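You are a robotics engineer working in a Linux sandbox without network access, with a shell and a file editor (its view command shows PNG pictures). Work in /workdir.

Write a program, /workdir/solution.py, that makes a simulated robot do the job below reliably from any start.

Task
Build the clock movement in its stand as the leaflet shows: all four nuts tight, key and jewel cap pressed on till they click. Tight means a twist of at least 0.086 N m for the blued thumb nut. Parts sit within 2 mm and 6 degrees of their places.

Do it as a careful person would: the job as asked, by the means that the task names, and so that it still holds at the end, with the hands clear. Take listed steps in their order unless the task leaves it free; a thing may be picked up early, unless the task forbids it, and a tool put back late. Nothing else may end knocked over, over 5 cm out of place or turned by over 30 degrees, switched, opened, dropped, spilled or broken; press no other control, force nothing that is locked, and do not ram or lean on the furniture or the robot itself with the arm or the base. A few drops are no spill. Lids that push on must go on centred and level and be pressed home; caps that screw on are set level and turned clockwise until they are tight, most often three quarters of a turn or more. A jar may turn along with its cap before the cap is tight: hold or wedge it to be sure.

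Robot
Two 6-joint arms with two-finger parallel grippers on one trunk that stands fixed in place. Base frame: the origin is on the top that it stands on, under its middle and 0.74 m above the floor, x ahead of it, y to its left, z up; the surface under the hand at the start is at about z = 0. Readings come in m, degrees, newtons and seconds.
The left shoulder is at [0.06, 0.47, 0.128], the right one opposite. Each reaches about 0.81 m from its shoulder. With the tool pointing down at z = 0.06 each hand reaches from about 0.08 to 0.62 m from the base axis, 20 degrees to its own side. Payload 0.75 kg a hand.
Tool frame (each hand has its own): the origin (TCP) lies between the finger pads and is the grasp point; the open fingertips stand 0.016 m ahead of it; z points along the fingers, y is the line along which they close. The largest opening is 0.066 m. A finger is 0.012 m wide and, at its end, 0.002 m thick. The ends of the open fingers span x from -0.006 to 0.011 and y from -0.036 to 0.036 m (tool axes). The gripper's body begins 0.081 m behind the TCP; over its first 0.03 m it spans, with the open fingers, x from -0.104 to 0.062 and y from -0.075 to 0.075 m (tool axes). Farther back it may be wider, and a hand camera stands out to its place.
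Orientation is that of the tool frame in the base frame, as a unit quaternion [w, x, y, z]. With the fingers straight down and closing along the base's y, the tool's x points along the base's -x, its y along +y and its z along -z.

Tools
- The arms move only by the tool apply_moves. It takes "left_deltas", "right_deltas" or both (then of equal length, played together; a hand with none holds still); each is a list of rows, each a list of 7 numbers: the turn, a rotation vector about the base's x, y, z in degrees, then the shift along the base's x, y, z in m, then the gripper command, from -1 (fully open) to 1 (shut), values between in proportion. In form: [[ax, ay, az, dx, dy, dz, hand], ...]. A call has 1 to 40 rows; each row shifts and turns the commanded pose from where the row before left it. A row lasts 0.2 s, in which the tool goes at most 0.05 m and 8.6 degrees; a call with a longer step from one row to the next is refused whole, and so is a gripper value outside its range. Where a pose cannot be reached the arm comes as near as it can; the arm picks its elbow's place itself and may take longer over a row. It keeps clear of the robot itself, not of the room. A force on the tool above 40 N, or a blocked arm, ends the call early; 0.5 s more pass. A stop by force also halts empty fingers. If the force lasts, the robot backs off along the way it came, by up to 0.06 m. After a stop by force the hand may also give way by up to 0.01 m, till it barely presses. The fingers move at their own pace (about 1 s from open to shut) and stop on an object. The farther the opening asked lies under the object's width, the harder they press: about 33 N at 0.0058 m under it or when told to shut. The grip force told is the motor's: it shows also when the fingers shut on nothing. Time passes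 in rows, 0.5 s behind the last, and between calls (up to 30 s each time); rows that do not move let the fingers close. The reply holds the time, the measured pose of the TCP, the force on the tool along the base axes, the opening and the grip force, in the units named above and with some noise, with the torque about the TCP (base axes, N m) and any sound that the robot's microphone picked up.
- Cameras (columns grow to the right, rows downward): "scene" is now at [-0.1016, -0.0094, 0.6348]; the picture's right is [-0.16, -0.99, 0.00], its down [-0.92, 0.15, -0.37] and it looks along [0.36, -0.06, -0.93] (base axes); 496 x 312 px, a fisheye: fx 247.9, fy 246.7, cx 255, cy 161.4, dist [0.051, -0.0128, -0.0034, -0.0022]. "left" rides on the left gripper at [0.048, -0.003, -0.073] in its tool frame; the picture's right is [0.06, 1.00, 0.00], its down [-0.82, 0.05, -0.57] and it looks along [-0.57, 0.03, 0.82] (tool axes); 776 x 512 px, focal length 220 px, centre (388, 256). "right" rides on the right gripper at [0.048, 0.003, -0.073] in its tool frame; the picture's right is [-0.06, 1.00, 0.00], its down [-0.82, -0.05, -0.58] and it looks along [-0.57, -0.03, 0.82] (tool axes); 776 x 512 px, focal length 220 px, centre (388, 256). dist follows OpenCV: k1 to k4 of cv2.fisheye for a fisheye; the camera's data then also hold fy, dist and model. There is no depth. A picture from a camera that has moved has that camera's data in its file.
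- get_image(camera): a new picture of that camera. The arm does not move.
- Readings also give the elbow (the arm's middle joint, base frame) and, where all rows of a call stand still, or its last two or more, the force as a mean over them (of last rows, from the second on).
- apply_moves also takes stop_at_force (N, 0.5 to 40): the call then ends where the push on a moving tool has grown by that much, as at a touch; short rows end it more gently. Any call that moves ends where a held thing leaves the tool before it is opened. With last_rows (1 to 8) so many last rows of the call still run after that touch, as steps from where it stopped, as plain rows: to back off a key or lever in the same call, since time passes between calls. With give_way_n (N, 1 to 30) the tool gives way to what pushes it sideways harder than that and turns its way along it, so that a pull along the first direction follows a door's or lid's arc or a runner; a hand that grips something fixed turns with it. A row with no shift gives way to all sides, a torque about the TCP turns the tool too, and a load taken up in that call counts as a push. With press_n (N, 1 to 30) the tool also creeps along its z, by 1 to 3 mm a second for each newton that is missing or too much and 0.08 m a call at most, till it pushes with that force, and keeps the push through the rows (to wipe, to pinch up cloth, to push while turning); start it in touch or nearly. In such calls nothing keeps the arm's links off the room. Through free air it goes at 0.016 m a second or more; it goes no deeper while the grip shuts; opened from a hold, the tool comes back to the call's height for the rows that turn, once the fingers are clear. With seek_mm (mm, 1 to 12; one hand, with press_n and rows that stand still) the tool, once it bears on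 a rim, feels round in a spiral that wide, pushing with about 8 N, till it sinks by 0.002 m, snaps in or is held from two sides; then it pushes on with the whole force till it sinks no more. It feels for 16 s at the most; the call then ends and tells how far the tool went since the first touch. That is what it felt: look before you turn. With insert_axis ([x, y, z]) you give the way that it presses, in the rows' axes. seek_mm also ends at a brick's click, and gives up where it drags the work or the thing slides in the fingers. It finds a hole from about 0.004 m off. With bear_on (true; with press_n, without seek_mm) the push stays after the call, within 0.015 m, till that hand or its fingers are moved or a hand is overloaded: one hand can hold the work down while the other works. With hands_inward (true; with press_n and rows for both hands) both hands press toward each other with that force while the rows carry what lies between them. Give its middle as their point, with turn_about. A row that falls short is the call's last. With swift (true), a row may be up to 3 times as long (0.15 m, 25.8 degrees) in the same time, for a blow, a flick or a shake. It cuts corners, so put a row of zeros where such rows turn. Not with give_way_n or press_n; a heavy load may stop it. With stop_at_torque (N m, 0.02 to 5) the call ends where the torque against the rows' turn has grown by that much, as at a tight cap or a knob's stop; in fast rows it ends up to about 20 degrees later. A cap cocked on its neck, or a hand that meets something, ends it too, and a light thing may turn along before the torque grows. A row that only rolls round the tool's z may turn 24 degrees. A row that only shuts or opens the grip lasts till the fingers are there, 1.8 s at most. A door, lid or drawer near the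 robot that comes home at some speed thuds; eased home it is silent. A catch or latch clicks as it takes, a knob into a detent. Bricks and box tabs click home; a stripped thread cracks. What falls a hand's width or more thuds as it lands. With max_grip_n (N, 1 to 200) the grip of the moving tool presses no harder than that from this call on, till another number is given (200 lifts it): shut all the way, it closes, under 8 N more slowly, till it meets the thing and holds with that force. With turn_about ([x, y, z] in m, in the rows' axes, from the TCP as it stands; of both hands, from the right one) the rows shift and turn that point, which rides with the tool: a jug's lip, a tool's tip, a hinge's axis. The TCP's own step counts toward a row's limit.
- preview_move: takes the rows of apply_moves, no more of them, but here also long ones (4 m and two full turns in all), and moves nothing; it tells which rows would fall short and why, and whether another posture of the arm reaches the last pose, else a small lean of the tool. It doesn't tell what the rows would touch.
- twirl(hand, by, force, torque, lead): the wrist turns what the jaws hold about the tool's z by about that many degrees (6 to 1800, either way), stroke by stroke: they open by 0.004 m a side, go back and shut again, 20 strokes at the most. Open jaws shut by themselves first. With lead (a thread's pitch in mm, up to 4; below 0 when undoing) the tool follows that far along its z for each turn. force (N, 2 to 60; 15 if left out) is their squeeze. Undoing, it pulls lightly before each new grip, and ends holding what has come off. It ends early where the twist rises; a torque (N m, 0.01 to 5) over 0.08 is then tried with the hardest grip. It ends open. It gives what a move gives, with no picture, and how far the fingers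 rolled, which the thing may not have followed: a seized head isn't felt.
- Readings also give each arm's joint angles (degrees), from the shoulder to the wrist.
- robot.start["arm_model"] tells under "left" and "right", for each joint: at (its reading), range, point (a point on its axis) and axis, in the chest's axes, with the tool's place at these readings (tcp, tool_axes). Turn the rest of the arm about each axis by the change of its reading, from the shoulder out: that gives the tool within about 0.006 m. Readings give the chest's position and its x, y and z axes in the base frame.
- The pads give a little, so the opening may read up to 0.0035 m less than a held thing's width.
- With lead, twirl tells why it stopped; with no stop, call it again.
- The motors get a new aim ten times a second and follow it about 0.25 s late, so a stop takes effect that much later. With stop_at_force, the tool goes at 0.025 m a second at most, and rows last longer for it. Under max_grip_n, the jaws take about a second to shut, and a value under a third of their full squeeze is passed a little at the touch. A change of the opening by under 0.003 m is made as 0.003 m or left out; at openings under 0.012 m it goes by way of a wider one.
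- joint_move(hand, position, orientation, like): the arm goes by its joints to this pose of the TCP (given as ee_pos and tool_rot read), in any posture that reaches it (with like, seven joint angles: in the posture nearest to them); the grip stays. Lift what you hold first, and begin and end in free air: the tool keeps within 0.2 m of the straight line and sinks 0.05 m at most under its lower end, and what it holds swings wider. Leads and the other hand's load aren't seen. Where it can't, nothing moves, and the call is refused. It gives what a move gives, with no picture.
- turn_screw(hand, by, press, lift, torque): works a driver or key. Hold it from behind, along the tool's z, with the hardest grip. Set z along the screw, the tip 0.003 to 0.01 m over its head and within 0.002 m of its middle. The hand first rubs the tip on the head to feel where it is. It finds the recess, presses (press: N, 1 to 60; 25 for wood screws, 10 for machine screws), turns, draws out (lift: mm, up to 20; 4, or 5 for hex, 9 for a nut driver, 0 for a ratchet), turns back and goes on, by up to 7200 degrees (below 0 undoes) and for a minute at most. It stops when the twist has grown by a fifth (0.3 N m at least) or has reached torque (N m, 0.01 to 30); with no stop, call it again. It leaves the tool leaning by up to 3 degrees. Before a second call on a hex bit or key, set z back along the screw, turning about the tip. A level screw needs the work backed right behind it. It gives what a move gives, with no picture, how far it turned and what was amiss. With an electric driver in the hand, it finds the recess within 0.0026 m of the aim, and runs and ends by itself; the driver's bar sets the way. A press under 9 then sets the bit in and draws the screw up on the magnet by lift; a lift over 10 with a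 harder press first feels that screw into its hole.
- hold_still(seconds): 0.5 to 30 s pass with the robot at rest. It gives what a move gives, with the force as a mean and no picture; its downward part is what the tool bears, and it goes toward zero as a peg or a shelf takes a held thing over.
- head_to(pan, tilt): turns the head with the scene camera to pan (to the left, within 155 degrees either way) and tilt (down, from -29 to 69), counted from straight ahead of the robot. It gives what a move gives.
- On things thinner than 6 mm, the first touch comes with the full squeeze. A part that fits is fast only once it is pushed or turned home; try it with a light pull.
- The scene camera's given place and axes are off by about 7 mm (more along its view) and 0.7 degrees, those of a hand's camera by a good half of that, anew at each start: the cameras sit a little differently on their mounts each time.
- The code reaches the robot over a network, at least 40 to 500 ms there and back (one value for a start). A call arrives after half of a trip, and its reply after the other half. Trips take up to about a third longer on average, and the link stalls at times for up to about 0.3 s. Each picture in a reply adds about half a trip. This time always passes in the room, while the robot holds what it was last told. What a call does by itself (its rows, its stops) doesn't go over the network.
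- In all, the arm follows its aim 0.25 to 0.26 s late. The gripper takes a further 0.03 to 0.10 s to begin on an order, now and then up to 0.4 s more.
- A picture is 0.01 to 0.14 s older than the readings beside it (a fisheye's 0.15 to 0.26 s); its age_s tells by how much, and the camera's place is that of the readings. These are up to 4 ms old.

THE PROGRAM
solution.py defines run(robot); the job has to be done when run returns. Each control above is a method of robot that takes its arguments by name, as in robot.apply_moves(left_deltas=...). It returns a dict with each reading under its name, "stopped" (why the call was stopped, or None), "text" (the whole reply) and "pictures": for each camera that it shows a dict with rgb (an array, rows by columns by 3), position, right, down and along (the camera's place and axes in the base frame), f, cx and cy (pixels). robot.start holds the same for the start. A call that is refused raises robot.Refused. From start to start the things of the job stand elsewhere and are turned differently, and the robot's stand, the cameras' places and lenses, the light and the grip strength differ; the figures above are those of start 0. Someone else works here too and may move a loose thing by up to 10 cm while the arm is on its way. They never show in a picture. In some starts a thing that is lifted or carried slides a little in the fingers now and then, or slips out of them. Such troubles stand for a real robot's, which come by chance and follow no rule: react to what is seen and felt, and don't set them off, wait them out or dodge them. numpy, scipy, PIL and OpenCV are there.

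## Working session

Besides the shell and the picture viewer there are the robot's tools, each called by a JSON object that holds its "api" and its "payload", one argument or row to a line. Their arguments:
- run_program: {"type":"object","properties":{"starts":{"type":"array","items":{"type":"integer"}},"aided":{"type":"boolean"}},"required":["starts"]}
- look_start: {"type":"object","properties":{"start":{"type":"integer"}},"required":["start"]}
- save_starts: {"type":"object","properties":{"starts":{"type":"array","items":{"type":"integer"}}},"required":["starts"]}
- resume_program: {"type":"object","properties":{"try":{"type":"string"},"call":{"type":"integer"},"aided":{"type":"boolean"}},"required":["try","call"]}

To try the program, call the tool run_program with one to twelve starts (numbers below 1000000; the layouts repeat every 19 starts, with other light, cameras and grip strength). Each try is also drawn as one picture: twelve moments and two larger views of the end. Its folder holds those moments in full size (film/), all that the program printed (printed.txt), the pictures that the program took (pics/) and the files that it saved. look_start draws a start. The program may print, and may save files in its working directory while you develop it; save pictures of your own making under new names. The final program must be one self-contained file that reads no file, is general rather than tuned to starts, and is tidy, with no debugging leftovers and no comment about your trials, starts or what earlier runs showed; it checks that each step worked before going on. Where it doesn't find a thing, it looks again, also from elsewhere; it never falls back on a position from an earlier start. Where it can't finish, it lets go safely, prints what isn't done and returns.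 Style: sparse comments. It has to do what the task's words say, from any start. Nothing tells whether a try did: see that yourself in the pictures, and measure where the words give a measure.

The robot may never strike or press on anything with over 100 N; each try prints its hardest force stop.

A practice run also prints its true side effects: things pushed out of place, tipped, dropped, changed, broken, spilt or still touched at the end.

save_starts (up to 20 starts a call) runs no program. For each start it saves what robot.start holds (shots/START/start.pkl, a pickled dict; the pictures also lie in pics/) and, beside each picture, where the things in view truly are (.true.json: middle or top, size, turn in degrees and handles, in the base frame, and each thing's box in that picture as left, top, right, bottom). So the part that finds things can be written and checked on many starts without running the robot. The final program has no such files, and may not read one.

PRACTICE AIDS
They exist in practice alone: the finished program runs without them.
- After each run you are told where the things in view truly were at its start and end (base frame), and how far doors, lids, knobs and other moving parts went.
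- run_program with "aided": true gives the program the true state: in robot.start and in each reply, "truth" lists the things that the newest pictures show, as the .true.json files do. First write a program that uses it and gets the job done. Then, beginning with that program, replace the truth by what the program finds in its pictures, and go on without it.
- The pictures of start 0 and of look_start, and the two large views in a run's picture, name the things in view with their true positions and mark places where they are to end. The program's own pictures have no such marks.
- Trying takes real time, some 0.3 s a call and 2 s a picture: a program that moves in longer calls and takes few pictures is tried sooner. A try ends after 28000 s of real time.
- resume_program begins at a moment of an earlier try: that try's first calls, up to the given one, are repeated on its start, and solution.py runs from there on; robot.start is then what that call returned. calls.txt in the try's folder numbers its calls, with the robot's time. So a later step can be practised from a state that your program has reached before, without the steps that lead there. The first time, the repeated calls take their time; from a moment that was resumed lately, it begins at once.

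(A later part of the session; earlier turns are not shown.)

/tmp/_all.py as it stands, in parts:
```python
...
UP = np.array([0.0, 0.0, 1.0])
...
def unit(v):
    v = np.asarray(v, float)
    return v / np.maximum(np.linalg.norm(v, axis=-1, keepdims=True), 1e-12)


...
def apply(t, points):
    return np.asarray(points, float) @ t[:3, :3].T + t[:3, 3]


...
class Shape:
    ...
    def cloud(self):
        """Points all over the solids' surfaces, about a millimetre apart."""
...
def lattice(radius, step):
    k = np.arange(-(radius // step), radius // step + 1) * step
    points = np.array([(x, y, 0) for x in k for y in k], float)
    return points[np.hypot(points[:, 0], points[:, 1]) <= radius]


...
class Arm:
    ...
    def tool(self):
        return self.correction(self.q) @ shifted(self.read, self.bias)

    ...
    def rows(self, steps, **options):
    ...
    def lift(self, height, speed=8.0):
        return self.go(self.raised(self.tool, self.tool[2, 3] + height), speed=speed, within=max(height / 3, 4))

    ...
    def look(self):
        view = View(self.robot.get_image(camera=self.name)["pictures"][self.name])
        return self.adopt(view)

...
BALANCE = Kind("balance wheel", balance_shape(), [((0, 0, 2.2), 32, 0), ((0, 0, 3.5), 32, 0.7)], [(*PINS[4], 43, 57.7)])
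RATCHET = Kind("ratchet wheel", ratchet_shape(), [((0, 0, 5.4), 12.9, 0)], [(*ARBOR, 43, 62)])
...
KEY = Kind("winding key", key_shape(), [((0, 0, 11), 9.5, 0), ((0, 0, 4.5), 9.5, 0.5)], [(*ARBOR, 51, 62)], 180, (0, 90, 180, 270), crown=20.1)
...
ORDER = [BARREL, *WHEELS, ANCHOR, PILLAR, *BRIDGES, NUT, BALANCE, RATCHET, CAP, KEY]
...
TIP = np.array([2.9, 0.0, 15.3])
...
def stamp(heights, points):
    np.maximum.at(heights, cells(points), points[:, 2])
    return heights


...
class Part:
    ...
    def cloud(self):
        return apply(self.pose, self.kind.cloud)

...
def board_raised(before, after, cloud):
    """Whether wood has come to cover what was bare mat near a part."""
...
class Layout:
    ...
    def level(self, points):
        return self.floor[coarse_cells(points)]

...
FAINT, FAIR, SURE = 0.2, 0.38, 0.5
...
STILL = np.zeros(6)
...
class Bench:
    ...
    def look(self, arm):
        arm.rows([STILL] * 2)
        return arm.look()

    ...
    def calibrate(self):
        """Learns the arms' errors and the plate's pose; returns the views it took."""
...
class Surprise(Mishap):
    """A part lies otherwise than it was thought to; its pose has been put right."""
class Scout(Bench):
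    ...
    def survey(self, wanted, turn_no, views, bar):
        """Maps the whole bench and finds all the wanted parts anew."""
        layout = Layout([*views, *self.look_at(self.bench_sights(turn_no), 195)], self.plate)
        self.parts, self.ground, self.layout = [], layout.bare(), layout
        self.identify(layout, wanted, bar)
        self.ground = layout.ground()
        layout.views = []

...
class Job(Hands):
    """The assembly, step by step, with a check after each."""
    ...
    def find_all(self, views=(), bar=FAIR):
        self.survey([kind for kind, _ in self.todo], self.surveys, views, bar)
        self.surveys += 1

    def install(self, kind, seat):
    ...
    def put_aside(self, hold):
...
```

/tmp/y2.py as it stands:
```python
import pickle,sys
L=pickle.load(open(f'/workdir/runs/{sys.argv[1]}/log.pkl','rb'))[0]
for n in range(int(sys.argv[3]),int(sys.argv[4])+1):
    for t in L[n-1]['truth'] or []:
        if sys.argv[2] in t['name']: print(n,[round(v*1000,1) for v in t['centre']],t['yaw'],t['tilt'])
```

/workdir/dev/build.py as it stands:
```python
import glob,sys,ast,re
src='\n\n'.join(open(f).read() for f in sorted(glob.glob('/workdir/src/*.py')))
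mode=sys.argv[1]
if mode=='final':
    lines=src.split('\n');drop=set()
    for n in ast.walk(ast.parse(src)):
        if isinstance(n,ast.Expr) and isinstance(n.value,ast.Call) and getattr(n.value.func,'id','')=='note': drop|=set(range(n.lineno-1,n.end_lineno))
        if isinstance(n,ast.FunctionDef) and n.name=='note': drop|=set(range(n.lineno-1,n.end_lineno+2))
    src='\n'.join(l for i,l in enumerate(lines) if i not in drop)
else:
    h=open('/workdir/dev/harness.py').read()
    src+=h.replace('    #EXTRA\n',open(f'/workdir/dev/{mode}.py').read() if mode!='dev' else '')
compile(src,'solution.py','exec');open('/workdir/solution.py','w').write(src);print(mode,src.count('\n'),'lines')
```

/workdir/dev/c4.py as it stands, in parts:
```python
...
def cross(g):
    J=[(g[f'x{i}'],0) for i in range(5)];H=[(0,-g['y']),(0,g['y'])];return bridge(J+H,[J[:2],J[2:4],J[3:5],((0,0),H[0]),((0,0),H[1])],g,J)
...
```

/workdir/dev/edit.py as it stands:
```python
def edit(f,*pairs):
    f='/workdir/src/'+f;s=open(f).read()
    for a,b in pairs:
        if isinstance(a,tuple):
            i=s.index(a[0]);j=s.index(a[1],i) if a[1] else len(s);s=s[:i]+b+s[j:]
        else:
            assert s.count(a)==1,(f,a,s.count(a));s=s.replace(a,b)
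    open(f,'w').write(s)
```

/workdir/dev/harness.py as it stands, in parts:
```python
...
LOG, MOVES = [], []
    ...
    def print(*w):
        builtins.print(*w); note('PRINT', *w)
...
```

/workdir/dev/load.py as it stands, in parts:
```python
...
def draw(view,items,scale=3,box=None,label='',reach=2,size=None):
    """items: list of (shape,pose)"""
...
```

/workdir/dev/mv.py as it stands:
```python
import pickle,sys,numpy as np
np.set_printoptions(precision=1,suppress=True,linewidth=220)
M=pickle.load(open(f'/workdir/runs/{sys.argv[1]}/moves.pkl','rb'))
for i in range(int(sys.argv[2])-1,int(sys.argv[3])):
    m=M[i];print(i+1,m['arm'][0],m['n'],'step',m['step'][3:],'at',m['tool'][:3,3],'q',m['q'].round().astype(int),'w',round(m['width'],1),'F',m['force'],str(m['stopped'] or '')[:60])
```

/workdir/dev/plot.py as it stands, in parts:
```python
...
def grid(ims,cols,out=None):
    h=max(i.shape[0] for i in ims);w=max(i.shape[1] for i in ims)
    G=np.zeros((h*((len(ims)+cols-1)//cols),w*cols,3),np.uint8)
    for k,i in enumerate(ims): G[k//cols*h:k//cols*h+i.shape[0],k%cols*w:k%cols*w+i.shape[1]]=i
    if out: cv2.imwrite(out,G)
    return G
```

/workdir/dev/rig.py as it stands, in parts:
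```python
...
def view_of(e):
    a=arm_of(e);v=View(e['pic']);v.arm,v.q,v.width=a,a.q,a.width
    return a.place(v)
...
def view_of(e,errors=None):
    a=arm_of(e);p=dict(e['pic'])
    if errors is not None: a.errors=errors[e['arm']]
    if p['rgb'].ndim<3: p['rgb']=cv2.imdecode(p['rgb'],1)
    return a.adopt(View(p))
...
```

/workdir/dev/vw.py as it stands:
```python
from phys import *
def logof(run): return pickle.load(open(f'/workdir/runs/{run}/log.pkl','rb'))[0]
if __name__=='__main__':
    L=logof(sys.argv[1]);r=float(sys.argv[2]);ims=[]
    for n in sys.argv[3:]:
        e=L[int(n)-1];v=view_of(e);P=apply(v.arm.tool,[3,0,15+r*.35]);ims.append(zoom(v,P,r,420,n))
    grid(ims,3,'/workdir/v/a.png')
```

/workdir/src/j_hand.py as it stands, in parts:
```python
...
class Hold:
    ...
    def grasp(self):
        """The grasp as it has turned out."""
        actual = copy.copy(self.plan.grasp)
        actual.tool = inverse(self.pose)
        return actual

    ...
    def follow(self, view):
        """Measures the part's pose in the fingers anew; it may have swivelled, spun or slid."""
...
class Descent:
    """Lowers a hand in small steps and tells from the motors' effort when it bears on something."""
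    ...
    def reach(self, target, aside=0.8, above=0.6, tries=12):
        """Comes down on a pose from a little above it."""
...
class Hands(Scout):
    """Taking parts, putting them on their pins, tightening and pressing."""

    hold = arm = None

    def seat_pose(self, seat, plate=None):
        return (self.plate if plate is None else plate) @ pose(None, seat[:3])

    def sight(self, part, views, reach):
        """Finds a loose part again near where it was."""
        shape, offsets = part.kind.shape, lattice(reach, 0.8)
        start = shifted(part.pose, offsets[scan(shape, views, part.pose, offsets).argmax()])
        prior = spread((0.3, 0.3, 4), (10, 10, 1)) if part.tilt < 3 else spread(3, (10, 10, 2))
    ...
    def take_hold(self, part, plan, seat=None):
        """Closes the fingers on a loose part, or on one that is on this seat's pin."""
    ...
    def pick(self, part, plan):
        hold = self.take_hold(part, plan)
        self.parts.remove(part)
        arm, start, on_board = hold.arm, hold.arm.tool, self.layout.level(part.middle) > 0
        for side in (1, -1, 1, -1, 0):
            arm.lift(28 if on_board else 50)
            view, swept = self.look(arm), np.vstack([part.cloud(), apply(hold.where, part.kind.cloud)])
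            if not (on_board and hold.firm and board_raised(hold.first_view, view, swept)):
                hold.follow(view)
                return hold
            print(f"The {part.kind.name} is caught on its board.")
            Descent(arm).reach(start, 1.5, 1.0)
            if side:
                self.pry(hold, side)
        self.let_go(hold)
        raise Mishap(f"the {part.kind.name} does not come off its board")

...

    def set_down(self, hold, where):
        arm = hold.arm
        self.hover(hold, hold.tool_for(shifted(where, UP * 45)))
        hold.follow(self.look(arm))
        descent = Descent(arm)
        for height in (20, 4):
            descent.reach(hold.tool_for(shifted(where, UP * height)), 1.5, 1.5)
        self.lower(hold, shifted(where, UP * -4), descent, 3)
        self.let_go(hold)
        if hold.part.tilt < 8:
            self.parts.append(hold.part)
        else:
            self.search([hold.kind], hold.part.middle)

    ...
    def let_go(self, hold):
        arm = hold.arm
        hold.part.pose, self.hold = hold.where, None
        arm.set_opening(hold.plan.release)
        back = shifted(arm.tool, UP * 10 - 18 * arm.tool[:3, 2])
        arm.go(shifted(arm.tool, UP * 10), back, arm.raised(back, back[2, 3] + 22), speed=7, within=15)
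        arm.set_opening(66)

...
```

{"api": "run_program", "payload": {
  "starts": [3,22,41,60],
  "aided": true
}}

```text
start 3: the program ran to its end; ended at 615 s after 373 calls; force stops 0; side effects: none; picture: runs/039_start3/film.png
truly, at the start (base frame, m): spring barrel middle [0.136, 0.191, 0.01], turned -84.0 degrees; large clock wheel middle [0.055, 0.248, 0.019], turned -84.0 degrees; medium clock wheel middle [0.174, 0.061, 0.019], turned 3.0 degrees; small clock wheel middle [0.275, 0.121, 0.019], turned 65.0 degrees; escape wheel middle [0.373, 0.366, 0.019], turned -39.0 degrees; pallet anchor middle [0.454, 0.327, 0.019], turned -43.0 degrees; brass pillar middle [0.447, -0.16, 0.019], turned -51.0 degrees; brass pillar middle [0.341, -0.328, 0.027], turned 50.0 degrees; brass pillar middle [0.359, -0.084, 0.019], turned 150.0 degrees; brass pillar middle [0.126, -0.107, 0.019], turned 34.0 degrees; straight bridge middle [0.43, 0.04, 0.02], turned -90.0 degrees; cross bridge middle [0.43, -0.057, 0.021], turned -90.0 degrees; ratchet wheel middle [0.395, 0.189, 0.012], turned 37.0 degrees; balance wheel middle [0.258, 0.278, 0.014], turned 120.0 degrees; blued thumb nut middle [0.202, -0.177, 0.006], turned 159.0 degrees; blued thumb nut middle [0.378, -0.164, 0.009], turned -76.0 degrees
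truly, at the end (base frame, m): spring barrel middle [0.136, 0.191, 0.01], turned -84.0 degrees; large clock wheel middle [0.055, 0.248, 0.019], turned -84.0 degrees; medium clock wheel middle [0.174, 0.061, 0.019], turned 3.0 degrees; small clock wheel middle [0.277, 0.108, 0.011], turned 87.0 degrees; escape wheel middle [0.373, 0.366, 0.019], turned -39.0 degrees; brass pillar middle [0.447, -0.16, 0.019], turned -51.0 degrees; brass pillar middle [0.341, -0.328, 0.027], turned 50.0 degrees; brass pillar middle [0.359, -0.084, 0.019], turned 150.0 degrees; brass pillar middle [0.126, -0.107, 0.019], turned 34.0 degrees; straight bridge middle [0.43, 0.04, 0.02], turned -90.0 degrees; cross bridge middle [0.43, -0.057, 0.021], turned -90.0 degrees; ratchet wheel middle [0.412, 0.216, 0.012], turned 46.0 degrees; balance wheel middle [0.151, 0.304, 0.005], turned 29.0 degrees; blued thumb nut middle [0.202, -0.177, 0.006], turned 159.0 degrees; blued thumb nut middle [0.378, -0.164, 0.009], turned -76.0 degrees; blued thumb nut middle [0.193, -0.114, 0.006], turned 23.0 degrees
The balance wheel is caught on its board.
Trying again: lab release.
The balance wheel is caught on its board.
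Trying again: lab release.
The balance wheel is caught on its board.
Trying again: lab release.
HELD [('balance wheel', [0.258, 0.281, 0.037], 1)]
The movement is built.
real 377 s 89 pics

start 22: the program ran to its end; ended at 941 s after 452 calls; force stops 0; side effects: none; picture: runs/039_start22/film.png
truly, at the start (base frame, m): spring barrel middle [0.136, 0.191, 0.01], turned -84.0 degrees; large clock wheel middle [0.055, 0.248, 0.019], turned -84.0 degrees; medium clock wheel middle [0.174, 0.061, 0.019], turned 3.0 degrees; small clock wheel middle [0.275, 0.121, 0.019], turned 65.0 degrees; escape wheel middle [0.373, 0.366, 0.019], turned -39.0 degrees; pallet anchor middle [0.454, 0.327, 0.019], turned -43.0 degrees; brass pillar middle [0.447, -0.16, 0.019], turned -51.0 degrees; brass pillar middle [0.341, -0.328, 0.027], turned 50.0 degrees; brass pillar middle [0.359, -0.084, 0.019], turned 150.0 degrees; brass pillar middle [0.126, -0.107, 0.019], turned 34.0 degrees; straight bridge middle [0.43, 0.04, 0.02], turned -90.0 degrees; cross bridge middle [0.43, -0.057, 0.021], turned -90.0 degrees; ratchet wheel middle [0.395, 0.189, 0.012], turned 37.0 degrees; balance wheel middle [0.258, 0.278, 0.014], turned 120.0 degrees; blued thumb nut middle [0.202, -0.177, 0.006], turned 159.0 degrees; blued thumb nut middle [0.378, -0.164, 0.009], turned -76.0 degrees
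truly, at the end (base frame, m): spring barrel middle [0.136, 0.191, 0.01], turned -84.0 degrees; large clock wheel middle [0.055, 0.248, 0.019], turned -84.0 degrees; medium clock wheel middle [0.174, 0.061, 0.019], turned 3.0 degrees; small clock wheel middle [0.236, 0.106, 0.011], turned 78.0 degrees; escape wheel middle [0.373, 0.366, 0.019], turned -39.0 degrees; brass pillar middle [0.447, -0.16, 0.019], turned -51.0 degrees; brass pillar middle [0.341, -0.328, 0.027], turned 50.0 degrees; brass pillar middle [0.126, -0.107, 0.019], turned 34.0 degrees; straight bridge middle [0.43, 0.04, 0.02], turned -90.0 degrees; cross bridge middle [0.43, -0.057, 0.021], turned -90.0 degrees; ratchet wheel middle [0.42, 0.188, 0.004], turned 45.0 degrees; balance wheel middle [0.089, 0.102, 0.005], turned -90.0 degrees; blued thumb nut middle [0.202, -0.177, 0.006], turned 159.0 degrees; blued thumb nut middle [0.378, -0.164, 0.009], turned -76.0 degrees; blued thumb nut middle [0.193, -0.114, 0.006], turned 23.0 degrees; blued thumb nut middle [0.075, -0.139, 0.006], turned 1.0 degrees
The balance wheel is caught on its board.
HELD [('balance wheel', [0.264, 0.274, 0.043], 26)]
Trying again: the balance wheel is not in the fingers.
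HELD [('balance wheel', [0.231, 0.298, 0.046], 6)]
The movement is built.
real 700 s 127 pics

start 41: the program ran to its end; ended at 568 s after 336 calls; force stops 0; side effects: none; picture: runs/039_start41/film.png
truly, at the start (base frame, m): spring barrel middle [0.136, 0.191, 0.01], turned -84.0 degrees; large clock wheel middle [0.055, 0.248, 0.019], turned -84.0 degrees; medium clock wheel middle [0.174, 0.061, 0.019], turned 3.0 degrees; small clock wheel middle [0.275, 0.121, 0.019], turned 65.0 degrees; escape wheel middle [0.373, 0.366, 0.019], turned -39.0 degrees; pallet anchor middle [0.454, 0.327, 0.019], turned -43.0 degrees; brass pillar middle [0.447, -0.16, 0.019], turned -51.0 degrees; brass pillar middle [0.341, -0.328, 0.027], turned 50.0 degrees; brass pillar middle [0.359, -0.084, 0.019], turned 150.0 degrees; straight bridge middle [0.43, 0.04, 0.02], turned -90.0 degrees; cross bridge middle [0.43, -0.057, 0.021], turned -90.0 degrees; ratchet wheel middle [0.395, 0.189, 0.012], turned 37.0 degrees; balance wheel middle [0.258, 0.278, 0.014], turned 120.0 degrees; blued thumb nut middle [0.378, -0.164, 0.009], turned -76.0 degrees; blued thumb nut middle [0.075, -0.139, 0.006], turned 1.0 degrees; winding key middle [0.329, 0.235, 0.013], turned -53.0 degrees
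truly, at the end (base frame, m): spring barrel middle [0.136, 0.191, 0.01], turned -84.0 degrees; large clock wheel middle [0.055, 0.248, 0.019], turned -84.0 degrees; medium clock wheel middle [0.174, 0.061, 0.019], turned 3.0 degrees; small clock wheel middle [0.275, 0.114, 0.019], turned 71.0 degrees; escape wheel middle [0.373, 0.366, 0.019], turned -39.0 degrees; brass pillar middle [0.447, -0.16, 0.019], turned -51.0 degrees; brass pillar middle [0.341, -0.328, 0.027], turned 50.0 degrees; brass pillar middle [0.126, -0.107, 0.019], turned 34.0 degrees; straight bridge middle [0.43, 0.04, 0.02], turned -90.0 degrees; cross bridge middle [0.43, -0.057, 0.021], turned -90.0 degrees; ratchet wheel middle [0.41, 0.191, 0.012], turned 42.0 degrees; balance wheel middle [0.152, 0.302, 0.005], turned 40.0 degrees; blued thumb nut middle [0.202, -0.177, 0.006], turned 159.0 degrees; blued thumb nut middle [0.378, -0.164, 0.009], turned -76.0 degrees; blued thumb nut middle [0.193, -0.114, 0.006], turned 23.0 degrees; blued thumb nut middle [0.075, -0.139, 0.006], turned 1.0 degrees
The balance wheel is caught on its board.
Trying again: lab release.
Trying again: the balance wheel is not in the fingers.
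HELD [('balance wheel', [0.274, 0.268, 0.04], 0)]
The movement is built.
real 357 s 81 pics

start 60: the program ran to its end; ended at 484 s after 287 calls; force stops 0; side effects: none; picture: runs/039_start60/film.png
truly, at the start (base frame, m): spring barrel middle [0.136, 0.191, 0.01], turned -84.0 degrees; large clock wheel middle [0.055, 0.248, 0.019], turned -84.0 degrees; medium clock wheel middle [0.174, 0.061, 0.019], turned 3.0 degrees; small clock wheel middle [0.275, 0.121, 0.019], turned 65.0 degrees; escape wheel middle [0.373, 0.366, 0.019], turned -39.0 degrees; pallet anchor middle [0.454, 0.327, 0.019], turned -43.0 degrees; brass pillar middle [0.447, -0.16, 0.019], turned -51.0 degrees; brass pillar middle [0.341, -0.328, 0.027], turned 50.0 degrees; brass pillar middle [0.359, -0.084, 0.019], turned 150.0 degrees; straight bridge middle [0.43, 0.04, 0.02], turned -90.0 degrees; cross bridge middle [0.43, -0.057, 0.021], turned -90.0 degrees; ratchet wheel middle [0.395, 0.189, 0.012], turned 37.0 degrees; balance wheel middle [0.258, 0.278, 0.014], turned 120.0 degrees; blued thumb nut middle [0.202, -0.177, 0.006], turned 159.0 degrees; blued thumb nut middle [0.378, -0.164, 0.009], turned -76.0 degrees; blued thumb nut middle [0.193, -0.114, 0.006], turned 23.0 degrees
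truly, at the end (base frame, m): spring barrel middle [0.136, 0.191, 0.01], turned -84.0 degrees; large clock wheel middle [0.055, 0.248, 0.019], turned -84.0 degrees; medium clock wheel middle [0.174, 0.061, 0.019], turned 3.0 degrees; escape wheel middle [0.373, 0.366, 0.019], turned -39.0 degrees; brass pillar middle [0.447, -0.16, 0.019], turned -51.0 degrees; brass pillar middle [0.341, -0.328, 0.027], turned 50.0 degrees; brass pillar middle [0.359, -0.084, 0.019], turned 150.0 degrees; brass pillar middle [0.126, -0.107, 0.019], turned 34.0 degrees; straight bridge middle [0.43, 0.04, 0.02], turned -90.0 degrees; cross bridge middle [0.43, -0.057, 0.021], turned -90.0 degrees; ratchet wheel middle [0.38, 0.141, 0.012], turned 25.0 degrees; balance wheel middle [0.151, 0.304, 0.005], turned 173.0 degrees; blued thumb nut middle [0.202, -0.177, 0.006], turned 159.0 degrees; blued thumb nut middle [0.378, -0.164, 0.009], turned -76.0 degrees; blued thumb nut middle [0.193, -0.114, 0.006], turned 23.0 degrees; blued thumb nut middle [0.075, -0.139, 0.006], turned 1.0 degrees
The balance wheel is caught on its board.
Trying again: the balance wheel is not in the fingers.
HELD [('balance wheel', [0.274, 0.283, 0.039], 0)]
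The movement is built.
real 315 s 72 pics
```

```bash
cd /workdir/dev; for r in 3 22 41 60; do echo == $r; python story.py 039_start$r balance | cut -c1-200; grep -h raised ../runs/039_start$r/notes.txt | awk '{printf "%s:%s ",$2,$5}'; echo; done; grep pry ../runs/039_start22/notes.txt | cut -c18-120 | head -12;  grep pry ../runs/039_start60/notes.txt | cut -c18-120 | head -12; python /tmp/y2.py 039_start22 balance 60 80 | uniq -f1; python /tmp/y2.py 039_start3 balance 58 89 | uniq -f1;  python /tmp/y2.py 039_start41 balance 58 81 | uniq -f1
```

```text
== 3
57p balance [259 277 14] t0 l 0/20 c1.1 D s.82 s.82 z0.8/0.8 ##The balance wheel is caught on its board. !lab release. id1<|>
66p balance [263 270 15] t1 l 0/32 c1.9 D s.83 s.82 z-1.1/14.0 ##The balance wheel is caught on its board. !lab release. id1<|>
75p balance [263 276 15] t0 l 0/-22 c2.5 D s.93 s.91 z-0/0.5 ##The balance wheel is caught on its board. !lab release. id1<|>
84p balance [263 277 15] t0 l 0/-35 c2.8 D s.89 s.89 z-1/8.4 ##HELD [('balance wheel', [0.258, 0.281, 0.037 ##The movement is built.
60p:1319 69p:1872 78p:393 87p:0 
== 22
59p balance [259 276 13] t0 l 0/20 c1.1 D s.76 s.75 z0.1/0.3 ##The balance wheel is caught on its board. ##HELD [('balance wheel', [0.264, 0.274, 0.043 SLIP !is not in fingers. id0<[421 187 3] t0 .23|
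122p balance [233 294 20] t6 l 0/32 c1.6 D s.75 s.75 z-1.7/10.2 ##HELD [('balance wheel', [0.231, 0.298, 0.046 ##The movement is built.
62p:1336 63p:0 125p:0 
== 41
59p balance [260 276 12] t1 l 0/20 c1.8 D s.83 s.81 z0.9/-0.3 ##The balance wheel is caught on its board. !lab release. id1<|>
68p balance [260 276 15] t2 l 0/32 c1.9 D s.75 s.77 z-1.5/8.8 !is not in fingers. id1<|>
76p balance [274 267 15] t0 l 0/-22 c2.5 D s.91 s.91 z0/2.6 ##HELD [('balance wheel', [0.274, 0.268, 0.04] ##The movement is built.
62p:2693 79p:0 
== 60
57p balance [258 276 15] t0 l 75/20 c1.4 D s.85 s.81 z0/0.3 ##The balance wheel is caught on its board. SLIP !is not in fingers. id1<|>
67p balance [277 278 15] t0 l 75/32 c1.8 D s.89 s.85 z-1/10.0 ##HELD [('balance wheel', [0.274, 0.283, 0.039 ##The movement is built.
60p:2771 70p:0 
  pry 1 [258.1 292.6  12.8] -0.03 30.4 [ 0.3 -4.   7.2] [0.46 0.02 0.2 ]
  pry 1 [258.3 292.5  12.4] -0.06 30.4 [ 0.  -0.6  7.3] [0.33 0.1  0.08]
  pry 1 [259.4 291.4  12.2] -0.1 30.4 [-1.7 -1.8 13. ] [0.51 0.15 0.11]
  pry 1 [259.9 291.1  12.3] -0.13 30.4 [-2.6 -1.3 14.5] [0.65 0.06 0.16]
  pry 1 [260.  291.   12.4] -0.17 30.4 [-2.  -3.6 10.1] [ 0.64  0.14 -0.1 ]
  pry 1 [260.8 291.2  12.6] -0.21 30.8 [-1.9 -1.8 13.4] [0.49 0.34 0.29]
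  pry 1 [261.5 291.1  12.8] -0.24 30.4 [-1.4 -3.3 11.3] [0.53 0.15 0.19]
  pry 1 [262.  290.9  12.7] -0.28 30.8 [ 0.2 -1.7 12.9] [0.51 0.31 0.26]
  pry 1 [262.9 290.5  12.8] -0.32 30.8 [-2.7  0.2 12.1] [0.59 0.15 0.13]
  pry 1 [263.6 290.3  13. ] -0.35 30.8 [-3.1 -0.3 14.5] [0.5  0.23 0.05]
  pry 1 [264.1 289.9  12.7] -0.38 30.8 [-0.9  2.4 15.1] [ 0.51  0.24 -0.05]
  pry 1 [264.4 289.4  12.5] -0.42 30.8 [ 2.8  2.7 11. ] [ 0.46  0.19 -0.11]
  pry 1 [244.5 280.1  12.3] -0.03 30.4 [ 2.  -5.7  7.7] [0.29 0.36 0.04]
  pry 1 [244.6 280.1  12.2] -0.06 30.4 [ 1.  -5.9  9.9] [0.17 0.53 0.09]
  pry 1 [244.2 280.1  12.3] -0.1 30.4 [ 0.  -4.4 14.7] [0.3  0.6  0.02]
  pry 1 [244.5 280.2  12.1] -0.13 30.4 [-0.8 -5.2 13.7] [ 0.25  0.6  -0.07]
  pry 1 [244.6 280.2  12.2] -0.17 30.4 [-0.7 -5.2 14.1] [ 0.16  0.64 -0.02]
  pry 1 [244.8 280.4  12.3] -0.2 30.4 [-2.1 -4.5 16.3] [ 0.32  0.64 -0.06]
  pry 1 [244.9 280.1  12.4] -0.24 30.4 [-1.7 -5.8 13.8] [0.25 0.58 0.01]
  pry 1 [245.1 280.2  12.4] -0.28 30.4 [-1.3 -5.9 14. ] [0.29 0.48 0.03]
  pry 1 [245.5 280.1  12.6] -0.31 30.4 [-1.9 -4.4 14.9] [0.29 0.35 0.12]
  pry 1 [245.5 280.3  12.6] -0.35 30.4 [-2.8 -6.1 13.8] [0.28 0.42 0.06]
  pry 1 [245.8 280.   12.7] -0.38 30.0 [-1.3 -5.2 12.7] [0.23 0.35 0.15]
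  pry 1 [245.9 280.   12.8] -0.39 30.0 [-0.5 -7.3  7.7] [0.18 0.35 0.12]
60 [258.0, 278.0, 14.0] 120.0 0
62 [259.0, 279.0, 41.0] 126.0 9
63 [264.0, 275.0, 43.0] 127.0 26
64 [264.0, 274.0, 43.0] 127.0 26
65 [233.0, 295.0, 18.0] 144.0 6
58 [258.0, 278.0, 14.0] 120.0 0
60 [258.0, 277.0, 41.0] 121.0 8
61 [263.0, 271.0, 13.0] 106.0 0
69 [263.0, 278.0, 38.0] 102.0 1
70 [263.0, 276.0, 13.0] 102.0 0
78 [264.0, 277.0, 41.0] 98.0 1
79 [264.0, 278.0, 13.0] 98.0 0
87 [258.0, 281.0, 37.0] 103.0 1
89 [157.0, 298.0, 57.0] 29.0 1
58 [258.0, 278.0, 14.0] 120.0 0
62 [255.0, 282.0, 34.0] 120.0 7
63 [260.0, 277.0, 13.0] 122.0 2
71 [274.0, 268.0, 13.0] 102.0 0
79 [274.0, 268.0, 40.0] 102.0 0
81 [158.0, 298.0, 66.0] 40.0 4
```

```bash
cd /workdir/dev; python - <<'E'
from edit import edit
edit('j_hand.py',(('''        hold = self.take_hold(part, plan)
        self.parts.remove(part)''','    def set_down'),'''        hold, arm = self.take_hold(part, plan), plan.arm
        self.parts.remove(part)
        start, on_board = arm.tool, self.layout.level(part.middle) > 0
        arm.lift(26 if on_board else 50)
        view, swept = self.look(arm), np.vstack([part.cloud(), apply(hold.where, part.kind.cloud)])
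        if on_board and hold.firm and board_raised(hold.first_view, view, swept):
            self.unhook(hold, start)
            raise Surprise(f"the {part.kind.name} was caught on a peg")
        hold.follow(view)
        return hold

    def unhook(self, hold, start):
        """Puts back a part that has taken its board along, and maps the bench anew."""
        Descent(hold.arm).reach(start, 1.5, 1.0)
        if self.catches:
            self.pry(hold, (-1) ** self.catches)
        self.catches += 1
        self.let_go(hold)
        self.survey([hold.kind, *(part.kind for part in self.parts)], self.catches, (), FAIR)
        # The peg may have been under a finger, so the next grip goes elsewhere.
        for side in (1, -1):
            stamp(self.ground, lattice(2, 1) + apply(start, TIP + [0, side * (hold.plan.grasp.width / 2 + 4), 0]) + UP * 7)

    def pry(self, hold, side):
        """Levers a part off a peg by rolling the hand over one fingertip, which holds the board down."""
        arm = hold.arm
        pivot, hinge = TIP + [0, side * arm.width / 2, 0], 2 * side * unit(np.cross(UP, arm.tool[:3, 1]))
        for _ in range(10):
            shift = np.radians(np.cross(hinge, arm.tool[:3, :3] @ -pivot)) + UP * np.clip((arm.force[2] - 14) / 6, -1, 2)
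            if not arm.rows([np.r_[hinge, shift], STILL]) or not hold.firm:
                break

'''),('    hold = arm = None\n','    hold, arm, catches = None, None, 0\n'))
E
cat > lab2.py <<'E'
    import os
    key = int(os.getcwd().split('start')[-1])
    def put_on2(s, hold, seat):
        s.look(hold.arm); print('HELD', [(t['name'], t['centre'], t['tilt']) for t in LOG[-1]['truth'] if 'balance' in t['name']]); s.put_aside(hold)
    def build2(s):
        s.todo = [(k, k.seats[0]) for k in (BALANCE, KEY, RATCHET)]
        s.find_all(s.calibrate())
        s.catches = {41: 1, 60: 2}.get(key, 0)
        s.install(BALANCE, BALANCE.seats[0])
    Hands.put_on, Job.build, Job.secure = put_on2, build2, lambda *a: True
E
python build.py lab2; python story.py 037_start97 anchor | cut -c1-260;  python story.py 037_start98 'anchor|barrel' | cut -c1-260
```

```text
lab2 2576 lines
97p anchor [221 265 29] t2 l 270/-22 c5.1 D s.6 s.6 z0.1/-1.1 !has turned in fingers.
102p anchor [130 269 22] t1 l 285/20 c5.4 D s.54 s.46 z-0.4/6.5 !has turned in fingers.
107p anchor [137 293 21] t1 l 255/10 c5.5 D s.72 s.72 z0/-0.7 z0.5/-3.5
59p barrel [136 190 11] t1 l 345/10 c0.5 D s.82 s.42 !is not where it was. id1<|>
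67p barrel [184 146 11] t1 l 315/0 c0.8 D s.75 s.73 z-0.4/0.2
101p anchor [457 324 22] t0 l 45/10 c5.2 D s.77 s.71 z-0.2/3.3 !is not on its pin. id0<[391 -150 3] t92 .32|[388 -149 5] t90 .39>
123p anchor [388 -149 5] t90 r 345/70 c13.1 >[147 -19 17] 10 s.44 s.45 z1/1.0 id0<[134 -13 3] t89 .53|[135 -13 3] t88 .51>
135p anchor [135 -13 3] t88 l 210/-62 c13.1 D s.61 s.62 z-1.2/5.0 SLIP !is not in fingers. id0<[134 -21 3] t89 .54|[134 -21 4] t89 .55>
146p anchor [134 -21 4] t89 r 210/-62 c13.4 D s.58 s.6 z-2.5/11.8 SLIP
```

{"api": "run_program", "payload": {
  "starts": [22,41,60],
  "aided": true
}}

```text
start 22: the program ran to its end; ended at 652 s after 368 calls; force stops 0; side effects: none; picture: runs/040_start22/film.png
truly, at the start (base frame, m): spring barrel middle [0.136, 0.191, 0.01], turned -84.0 degrees; large clock wheel middle [0.055, 0.248, 0.019], turned -84.0 degrees; medium clock wheel middle [0.174, 0.061, 0.019], turned 3.0 degrees; small clock wheel middle [0.275, 0.121, 0.019], turned 65.0 degrees; escape wheel middle [0.373, 0.366, 0.019], turned -39.0 degrees; pallet anchor middle [0.454, 0.327, 0.019], turned -43.0 degrees; brass pillar middle [0.447, -0.16, 0.019], turned -51.0 degrees; brass pillar middle [0.341, -0.328, 0.027], turned 50.0 degrees; brass pillar middle [0.359, -0.084, 0.019], turned 150.0 degrees; brass pillar middle [0.126, -0.107, 0.019], turned 34.0 degrees; straight bridge middle [0.43, 0.04, 0.02], turned -90.0 degrees; cross bridge middle [0.43, -0.057, 0.021], turned -90.0 degrees; ratchet wheel middle [0.395, 0.189, 0.012], turned 37.0 degrees; balance wheel middle [0.258, 0.278, 0.014], turned 120.0 degrees; blued thumb nut middle [0.202, -0.177, 0.006], turned 159.0 degrees; blued thumb nut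 middle [0.378, -0.164, 0.009], turned -76.0 degrees
truly, at the end (base frame, m): spring barrel middle [0.136, 0.191, 0.01], turned -84.0 degrees; large clock wheel middle [0.055, 0.248, 0.019], turned -84.0 degrees; medium clock wheel middle [0.174, 0.061, 0.019], turned 3.0 degrees; small clock wheel middle [0.277, 0.109, 0.011], turned 84.0 degrees; escape wheel middle [0.373, 0.366, 0.019], turned -39.0 degrees; brass pillar middle [0.447, -0.16, 0.019], turned -51.0 degrees; brass pillar middle [0.341, -0.328, 0.027], turned 50.0 degrees; brass pillar middle [0.126, -0.107, 0.019], turned 34.0 degrees; straight bridge middle [0.43, 0.04, 0.02], turned -90.0 degrees; cross bridge middle [0.43, -0.057, 0.021], turned -90.0 degrees; ratchet wheel middle [0.422, 0.216, 0.012], turned 46.0 degrees; balance wheel middle [0.152, 0.304, 0.005], turned 113.0 degrees; blued thumb nut middle [0.202, -0.177, 0.006], turned 159.0 degrees; blued thumb nut middle [0.378, -0.164, 0.009], turned -76.0 degrees; blued thumb nut middle [0.193, -0.114, 0.006], turned 23.0 degrees; blued thumb nut middle [0.075, -0.139, 0.006], turned 1.0 degrees
Trying again: the balance wheel was caught on a peg.
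HELD [('balance wheel', [0.259, 0.277, 0.036], 0)]
The movement is built.
real 360 s 103 pics

start 41: the program ran to its end; ended at 651 s after 374 calls; force stops 0; side effects: none; picture: runs/040_start41/film.png
truly, at the start (base frame, m): spring barrel middle [0.136, 0.191, 0.01], turned -84.0 degrees; large clock wheel middle [0.055, 0.248, 0.019], turned -84.0 degrees; medium clock wheel middle [0.174, 0.061, 0.019], turned 3.0 degrees; small clock wheel middle [0.275, 0.121, 0.019], turned 65.0 degrees; escape wheel middle [0.373, 0.366, 0.019], turned -39.0 degrees; pallet anchor middle [0.454, 0.327, 0.019], turned -43.0 degrees; brass pillar middle [0.447, -0.16, 0.019], turned -51.0 degrees; brass pillar middle [0.341, -0.328, 0.027], turned 50.0 degrees; brass pillar middle [0.359, -0.084, 0.019], turned 150.0 degrees; straight bridge middle [0.43, 0.04, 0.02], turned -90.0 degrees; cross bridge middle [0.43, -0.057, 0.021], turned -90.0 degrees; ratchet wheel middle [0.395, 0.189, 0.012], turned 37.0 degrees; balance wheel middle [0.258, 0.278, 0.014], turned 120.0 degrees; blued thumb nut middle [0.378, -0.164, 0.009], turned -76.0 degrees; blued thumb nut middle [0.075, -0.139, 0.006], turned 1.0 degrees; winding key middle [0.329, 0.235, 0.013], turned -53.0 degrees
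truly, at the end (base frame, m): spring barrel middle [0.136, 0.191, 0.01], turned -84.0 degrees; large clock wheel middle [0.055, 0.248, 0.019], turned -84.0 degrees; medium clock wheel middle [0.174, 0.061, 0.019], turned 3.0 degrees; small clock wheel middle [0.275, 0.121, 0.019], turned 65.0 degrees; escape wheel middle [0.373, 0.366, 0.019], turned -39.0 degrees; brass pillar middle [0.447, -0.16, 0.019], turned -51.0 degrees; brass pillar middle [0.341, -0.328, 0.027], turned 50.0 degrees; brass pillar middle [0.126, -0.107, 0.019], turned 34.0 degrees; straight bridge middle [0.43, 0.04, 0.02], turned -90.0 degrees; cross bridge middle [0.43, -0.057, 0.021], turned -90.0 degrees; ratchet wheel middle [0.409, 0.197, 0.012], turned 39.0 degrees; balance wheel middle [0.153, 0.303, 0.005], turned 95.0 degrees; blued thumb nut middle [0.202, -0.177, 0.006], turned 159.0 degrees; blued thumb nut middle [0.378, -0.164, 0.009], turned -76.0 degrees; blued thumb nut middle [0.193, -0.114, 0.006], turned 23.0 degrees; blued thumb nut middle [0.075, -0.139, 0.006], turned 1.0 degrees
Trying again: the balance wheel was caught on a peg.
HELD [('balance wheel', [0.258, 0.276, 0.036], 1)]
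The movement is built.
real 405 s 104 pics

start 60: the program ran to its end; ended at 848 s after 526 calls; force stops 0; side effects: none; picture: runs/040_start60/film.png
truly, at the start (base frame, m): spring barrel middle [0.136, 0.191, 0.01], turned -84.0 degrees; large clock wheel middle [0.055, 0.248, 0.019], turned -84.0 degrees; medium clock wheel middle [0.174, 0.061, 0.019], turned 3.0 degrees; small clock wheel middle [0.275, 0.121, 0.019], turned 65.0 degrees; escape wheel middle [0.373, 0.366, 0.019], turned -39.0 degrees; pallet anchor middle [0.454, 0.327, 0.019], turned -43.0 degrees; brass pillar middle [0.447, -0.16, 0.019], turned -51.0 degrees; brass pillar middle [0.341, -0.328, 0.027], turned 50.0 degrees; brass pillar middle [0.359, -0.084, 0.019], turned 150.0 degrees; straight bridge middle [0.43, 0.04, 0.02], turned -90.0 degrees; cross bridge middle [0.43, -0.057, 0.021], turned -90.0 degrees; ratchet wheel middle [0.395, 0.189, 0.012], turned 37.0 degrees; balance wheel middle [0.258, 0.278, 0.014], turned 120.0 degrees; blued thumb nut middle [0.202, -0.177, 0.006], turned 159.0 degrees; blued thumb nut middle [0.378, -0.164, 0.009], turned -76.0 degrees; blued thumb nut middle [0.193, -0.114, 0.006], turned 23.0 degrees
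truly, at the end (base frame, m): spring barrel middle [0.136, 0.191, 0.01], turned -84.0 degrees; large clock wheel middle [0.055, 0.248, 0.019], turned -84.0 degrees; medium clock wheel middle [0.174, 0.061, 0.019], turned 3.0 degrees; small clock wheel middle [0.273, 0.118, 0.019], turned 65.0 degrees; escape wheel middle [0.373, 0.366, 0.019], turned -39.0 degrees; pallet anchor middle [0.454, 0.327, 0.019], turned -43.0 degrees; brass pillar middle [0.447, -0.16, 0.019], turned -51.0 degrees; brass pillar middle [0.341, -0.328, 0.027], turned 50.0 degrees; brass pillar middle [0.359, -0.084, 0.019], turned 150.0 degrees; brass pillar middle [0.126, -0.107, 0.019], turned 34.0 degrees; straight bridge middle [0.43, 0.04, 0.02], turned -90.0 degrees; cross bridge middle [0.43, -0.057, 0.021], turned -90.0 degrees; ratchet wheel middle [0.392, 0.153, 0.012], turned 27.0 degrees; balance wheel middle [0.147, 0.305, 0.005], turned 23.0 degrees; blued thumb nut middle [0.202, -0.177, 0.006], turned 159.0 degrees; blued thumb nut middle [0.378, -0.164, 0.009], turned -76.0 degrees
Trying again: the balance wheel was caught on a peg.
Trying again: the balance wheel was caught on a peg.
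HELD [('balance wheel', [0.256, 0.271, 0.031], 1)]
The movement is built.
real 481 s 139 pics
```

```bash
cd /workdir/dev; grep "^\[[0-9]*s \(10[1-9]\|11[0-2]\)p" ../runs/037_start98/notes.txt | cut -c1-170 | head -40; python /tmp/y2.py 037_start98 anchor 101 112;  grep "^\[[0-9]*s \(9[7-9]\|10[0-7]\)p" ../runs/037_start97/notes.txt | grep -v lower | cut -c1-170 | head -30;  python /tmp/y2.py 037_start97 anchor 97 110
```

```text
[463s 101p 403m]    inspect 0.65 0.67 [ 0.1 -0.3 -0.1  0.  -0.1  0.5] [0.65 0.29 0.2  0.17 0.09]
[463s 101p 403m] pallet anchor at [457. 324.  22.] tilt 0 left 45 10 cost 5.2 direct
[467s 102p 406m]    sight 0.77 [-0.  -0.  -0.3  0.1 -0.1 -0.2]
[468s 103p 408m]    sight 0.71 [ 0.  -0.1 -0.1  0.3 -0.1 -0.6]
[482s 103p 440m]    reach [ 0.   0.1  0.1  0.2  0.  -0.2] 3.3
[485s 104p 444m]    follow 0.045 0.82 [-0.3 -7.1  0.2] [ 0. -0.  0.] [0.76 0.82 0.83 0.82 0.8  0.82 0.83 0.82 0.81]
[491s 105p 446m]    follow 0 0.87 [ 0.   0.1 -0.1] [-0.  0. -0.] [0.87 0.88 0.87 0.87 0.87 0.87 0.87 0.87]
[500s 106p 459m]    follow 0 0.82 [-0.4  0.3 -0.1] [-0. -0. -0.] [0.82 0.83 0.83 0.83 0.83 0.83 0.83 0.83]
[507s 106p 466m]    peck 10.3 [ 0.2 -0.   0.2  0.4 -0.4 -0. ] -2.8
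[507s 106p 466m]    lower [-0.2 -0.4 47.4] -2.8 [ 2.1 -6.2 -3.1]
[508s 106p 467m]    lower [-1.2  1.6 40.7] 3.2 [ 10.7 -25.8   2.9]
[509s 106p 468m]    lower [-1.9  1.5 34.6] 5.0 [ 10.4 -27.1   4.8]
[511s 106p 469m]    lower [-2.   1.6 31.8] 7.0 [  9.1 -22.5   6.8]
[512s 106p 470m]    lower [-1.7  2.  31.8] 10.0 [  7.3 -17.9   9.8]
[518s 107p 475m]    inspect 0.29 0.65 [  0.5  -0.1 -68.9  -0.    0.    4.4] [0.29 0.28 0.26 0.26 0.24 0.24]
[523s 108p 479m]    inspect 0.23 0.7 [ 0.5  0.1 98.7  0.1  0.  15.6] [0.23 0.21 0.21 0.2  0.19 0.19]
[527s 109p 481m]    inspect 0.23 0.7 [   0.4    0.3 -100.6    0.    -0.1   13.8] [0.23 0.23 0.22 0.22 0.22 0.21]
[531s 110p 483m]    inspect 0.22 0.7 [ 0.2  0.1 46.3  0.1 -0.  13.5] [0.22 0.2  0.2  0.2  0.19 0.19]
[531s 110p 483m] PRINT Trying again: the pallet anchor is not on its pin.
[537s 112p 490m]    inspect 0.18 0.08 [ 0.4 -0.1 11.3 -0.  -0.1 -0.4] [0.18 0.01 0.01 0.01 0.   0.  ]
101 [454.0, 327.0, 19.0] -43.0 0
102 [454.0, 327.0, 19.0] -43.0 0
103 [454.0, 327.0, 19.0] -43.0 0
104 [452.0, 328.0, 59.0] -43.0 1
105 [295.0, -59.0, 130.0] -91.0 3
106 [288.0, -55.0, 109.0] -91.0 5
107 [387.0, -145.0, 8.0] -93.0 90
108 [387.0, -145.0, 8.0] -93.0 90
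109 [387.0, -145.0, 8.0] -93.0 90
110 [387.0, -145.0, 8.0] -93.0 90
111 [387.0, -145.0, 8.0] -93.0 90
112 [387.0, -145.0, 8.0] -93.0 90
[525s 97p 352m]    inspect 0.62 0.68 [-0.1 -0.3 -0.1  0.   0.   0.6] [0.62 0.27 0.18 0.16 0.08]
[525s 97p 352m] pallet anchor at [221. 265.  29.] tilt 2 left 270 -22 cost 5.1 direct
[529s 98p 355m]    sight 0.6 [-0.  -0.   0.4 -0.1 -0.3  0.3]
[530s 99p 357m]    sight 0.6 [-0.  -0.1  0.5 -0.1  0.2  0.4]
[533s 99p 363m]    reach [ 0.1 -0.1  0.  -0.6 -0.   0.1] -1.1
[536s 100p 366m]    follow 0.045 0.73 [ 27.1  -1.4 -64.6] [1.2 0.9 0.6] [0.36 0.72 0.73 0.71 0.37 0.72 0.73 0.72 0.71]
[536s 100p 366m] PRINT Trying again: the pallet anchor has turned in the fingers.
[541s 101p 369m]    follow 0 0.92 [0.  0.1 0. ] [0. 0. 0.] [0.92 0.92 0.92 0.92 0.92 0.92 0.92 0.92]
[558s 102p 387m] pallet anchor at [130. 269.  22.] tilt 1 left 285 20 cost 5.4 direct
[562s 103p 389m]    sight 0.54 [ -0.1  -0.1 -10.6  -1.8   0.6  -0.7]
[564s 104p 391m]    sight 0.46 [ 0.  -0.2  0.6  1.6  0.7 -2.5]
[567s 104p 397m]    reach [ 0.2  0.  -0.2 -0.4  0.5 -0.4] 6.5
[571s 105p 401m]    follow 0.045 0.74 [29.4 -2.4 76.2] [-0.5  0.2 -0. ] [0.56 0.74 0.59 0.82 0.59 0.57 0.81 0.75 0.74]
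[571s 105p 401m] PRINT Trying again: the pallet anchor has turned in the fingers.
[575s 106p 404m]    follow 0 0.76 [-0.2  0.1  0.1] [-0.1  0.1  0. ] [0.76 0.76 0.75 0.76 0.76 0.75 0.75 0.76]
[594s 107p 423m] pallet anchor at [137. 293.  21.] tilt 1 left 255 10 cost 5.5 direct
97 [215.0, 263.0, 27.0] -10.0 0
98 [215.0, 263.0, 27.0] -10.0 0
99 [215.0, 263.0, 27.0] -10.0 0
100 [214.0, 269.0, 70.0] -29.0 2
101 [130.0, 263.0, 70.0] -1.0 0
102 [124.0, 268.0, 19.0] -1.0 0
103 [124.0, 268.0, 19.0] -1.0 0
104 [124.0, 268.0, 19.0] -1.0 0
105 [125.0, 271.0, 67.0] -2.0 1
106 [135.0, 279.0, 69.0] 59.0 0
107 [132.0, 287.0, 19.0] 57.0 0
108 [132.0, 287.0, 19.0] 57.0 0
109 [132.0, 287.0, 19.0] 57.0 0
110 [132.0, 290.0, 64.0] 61.0 1
```

```bash
cd /workdir/dev; python mv.py 037_start98 444 472 | cut -c1-130; cat > hv.py <<'E'
from vw import *
ims=[];args=sys.argv[1:]
for a in args:
    if '_' in a: L=logof(a);continue
    e=L[int(a)-1];v=view_of(e);k=[k for k in ORDER if k.name==e['kind']][0];w=v.arm.tool@e['after']
    ims+=[draw(v,[(k.shape,w)],size=400,label=a)]
grid(ims,3,'/workdir/v/a.png')
E
python hv.py 037_start98 104 105 106 037_start97 100 101 105
```

```text
444 l 2 step [0. 0. 0.] at [454.2 324.   92.7] q [ 24  12 102  -8  58  30] w 6.5 F [ 0.9 -0.2 -6.3] 
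445 l 32 step [-162.6 -389.9   49.6] at [296.7 -64.7 162.1] q [ 67  54  17  -3 102  23] w 6.5 F [-5.1 10.2 -1.5] 
446 l 2 step [0. 0. 0.] at [297.1 -64.3 162.1] q [ 67  54  17  -3 102  23] w 6.5 F [-4.1 10.1 -1.5] 
447 l 5 step [-2.8 -0.3 -6. ] at [295.3 -61.  149.7] q [ 67  56  16  -3 104  23] w 6.5 F [-2.2  4.5 -3.5] 
448 l 5 step [-1.8 -2.1 -6. ] at [292.8 -61.1 151.4] q [ 67  56  15  -3 104  23] w 6.5 F [-3.8  9.  -1.5] 
449 l 5 step [-0.4 -2.  -6. ] at [292.  -60.8 144.5] q [ 68  56  15  -3 105  23] w 6.5 F [ 3.  -4.1  2.5] 
450 l 3 step [ 0.  -2.2 -3. ] at [291.5 -61.1 134.4] q [ 68  56  17  -3 104  23] w 6.5 F [ 1.9 -1.9 -1.1] 
451 l 2 step [ 0.3 -2.   0. ] at [291.5 -61.1 134.5] q [ 68  56  17  -3 104  23] w 6.5 F [ 1.1 -0.4 -2. ] 
452 l 2 step [ 0.3 -2.   0. ] at [291.5 -61.3 141.6] q [ 68  56  15  -3 105  23] w 6.5 F [-4.   8.6 -0.2] 
453 l 2 step [ 0.3 -1.9  0. ] at [291.5 -61.3 141.7] q [ 68  56  15  -3 105  23] w 6.5 F [-4.   9.5  0.5] 
454 l 2 step [ 0.3 -1.9  0. ] at [291.4 -61.3 141.7] q [ 68  57  15  -3 105  23] w 6.5 F [-2.9  7.4 -0.9] 
455 l 2 step [ 0.4 -1.9  0. ] at [290.2 -61.6 128.5] q [ 68  57  17  -3 103  24] w 6.5 F [ 2.  -6.  -2.7] 
456 l 2 step [ 1.  -1.8  0. ] at [290.1 -62.  140.9] q [ 68  57  15  -3 105  24] w 6.5 F [-2.6  7.5  0.3] 
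457 l 2 step [ 1.1 -1.5  0. ] at [290.2 -62.2 140.9] q [ 68  57  14  -3 105  24] w 6.5 F [-3.9  6.5 -0.4] 
458 l 2 step [ 1.  -1.4  0. ] at [290.2 -62.2 140.9] q [ 68  57  14  -3 105  24] w 6.5 F [-1.9  6.4  0.6] 
459 l 2 step [0. 0. 0.] at [290.2 -62.1 140.9] q [ 68  57  14  -3 105  24] w 6.5 F [-2.6  4.7 -0.1] 
460 l 3 step [ 1.  -1.1 -3.9] at [290.9 -62.9 124.2] q [ 68  57  17  -3 103  24] w 6.5 F [  6.6 -15.1   0.6] 
461 l 2 step [ 0.6 -0.7  0. ] at [291.2 -63.5 121. ] q [ 68  57  19  -3 102  24] w 6.5 F [  7.3 -17.8   0.6] 
462 l 2 step [ 0.5 -0.4  0. ] at [290.7 -64.6 121.6] q [ 68  56  21  -3 100  24] w 6.5 F [  7.1 -20.    1.9] 
463 l 2 step [0.7 0.2 0. ] at [290.8 -64.6 121.9] q [ 68  56  21  -3 100  24] w 6.5 F [  7.1 -18.2   1. ] 
464 l 2 step [0.7 0.2 0. ] at [290.6 -65.7 121.9] q [68 54 24 -3 99 24] w 6.5 F [  8.9 -25.1   2.6] 
465 l 2 step [0.8 0.8 0. ] at [290.8 -65.5 121.6] q [68 53 26 -3 97 24] w 6.5 F [  8.7 -25.8   4.9] 
466 l 2 step [0.7 0.7 0. ] at [291.7 -63.8 121.8] q [68 53 25 -3 98 23] w 6.5 F [ 2.1 -6.2 -3.1] 
467 l 5 step [ 0.  0. -7.] at [293.8 -63.  115.1] q [67 53 28 -3 96 23] w 6.5 F [ 10.7 -25.8   2.9] 
468 l 5 step [ 0.  0. -7.] at [293.8 -62.2 109. ] q [67 52 31 -3 94 24] w 6.5 F [ 10.4 -27.1   4.8] 
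469 l 5 step [ 0.  0. -7.] at [293.7 -61.8 106.3] q [67 51 34 -3 92 24] w 6.5 F [  9.1 -22.5   6.8] 
470 l 5 step [ 0.  0. -7.] at [293.8 -61.7 106.3] q [67 50 36 -3 90 24] w 6.5 F [  7.3 -17.9   9.8] 
471 l 7 step [ 0.  0. 10.] at [294.  -62.1 116.7] q [67 50 33 -3 92 24] w 6.5 F [-8.8 21.9 -5.7] 
472 l 1 step [0. 0. 0.] at [294.1 -62.  117.6] q [67 50 33 -3 93 24] w 21.5 F [-9.2 21.7 -5.2] 
```

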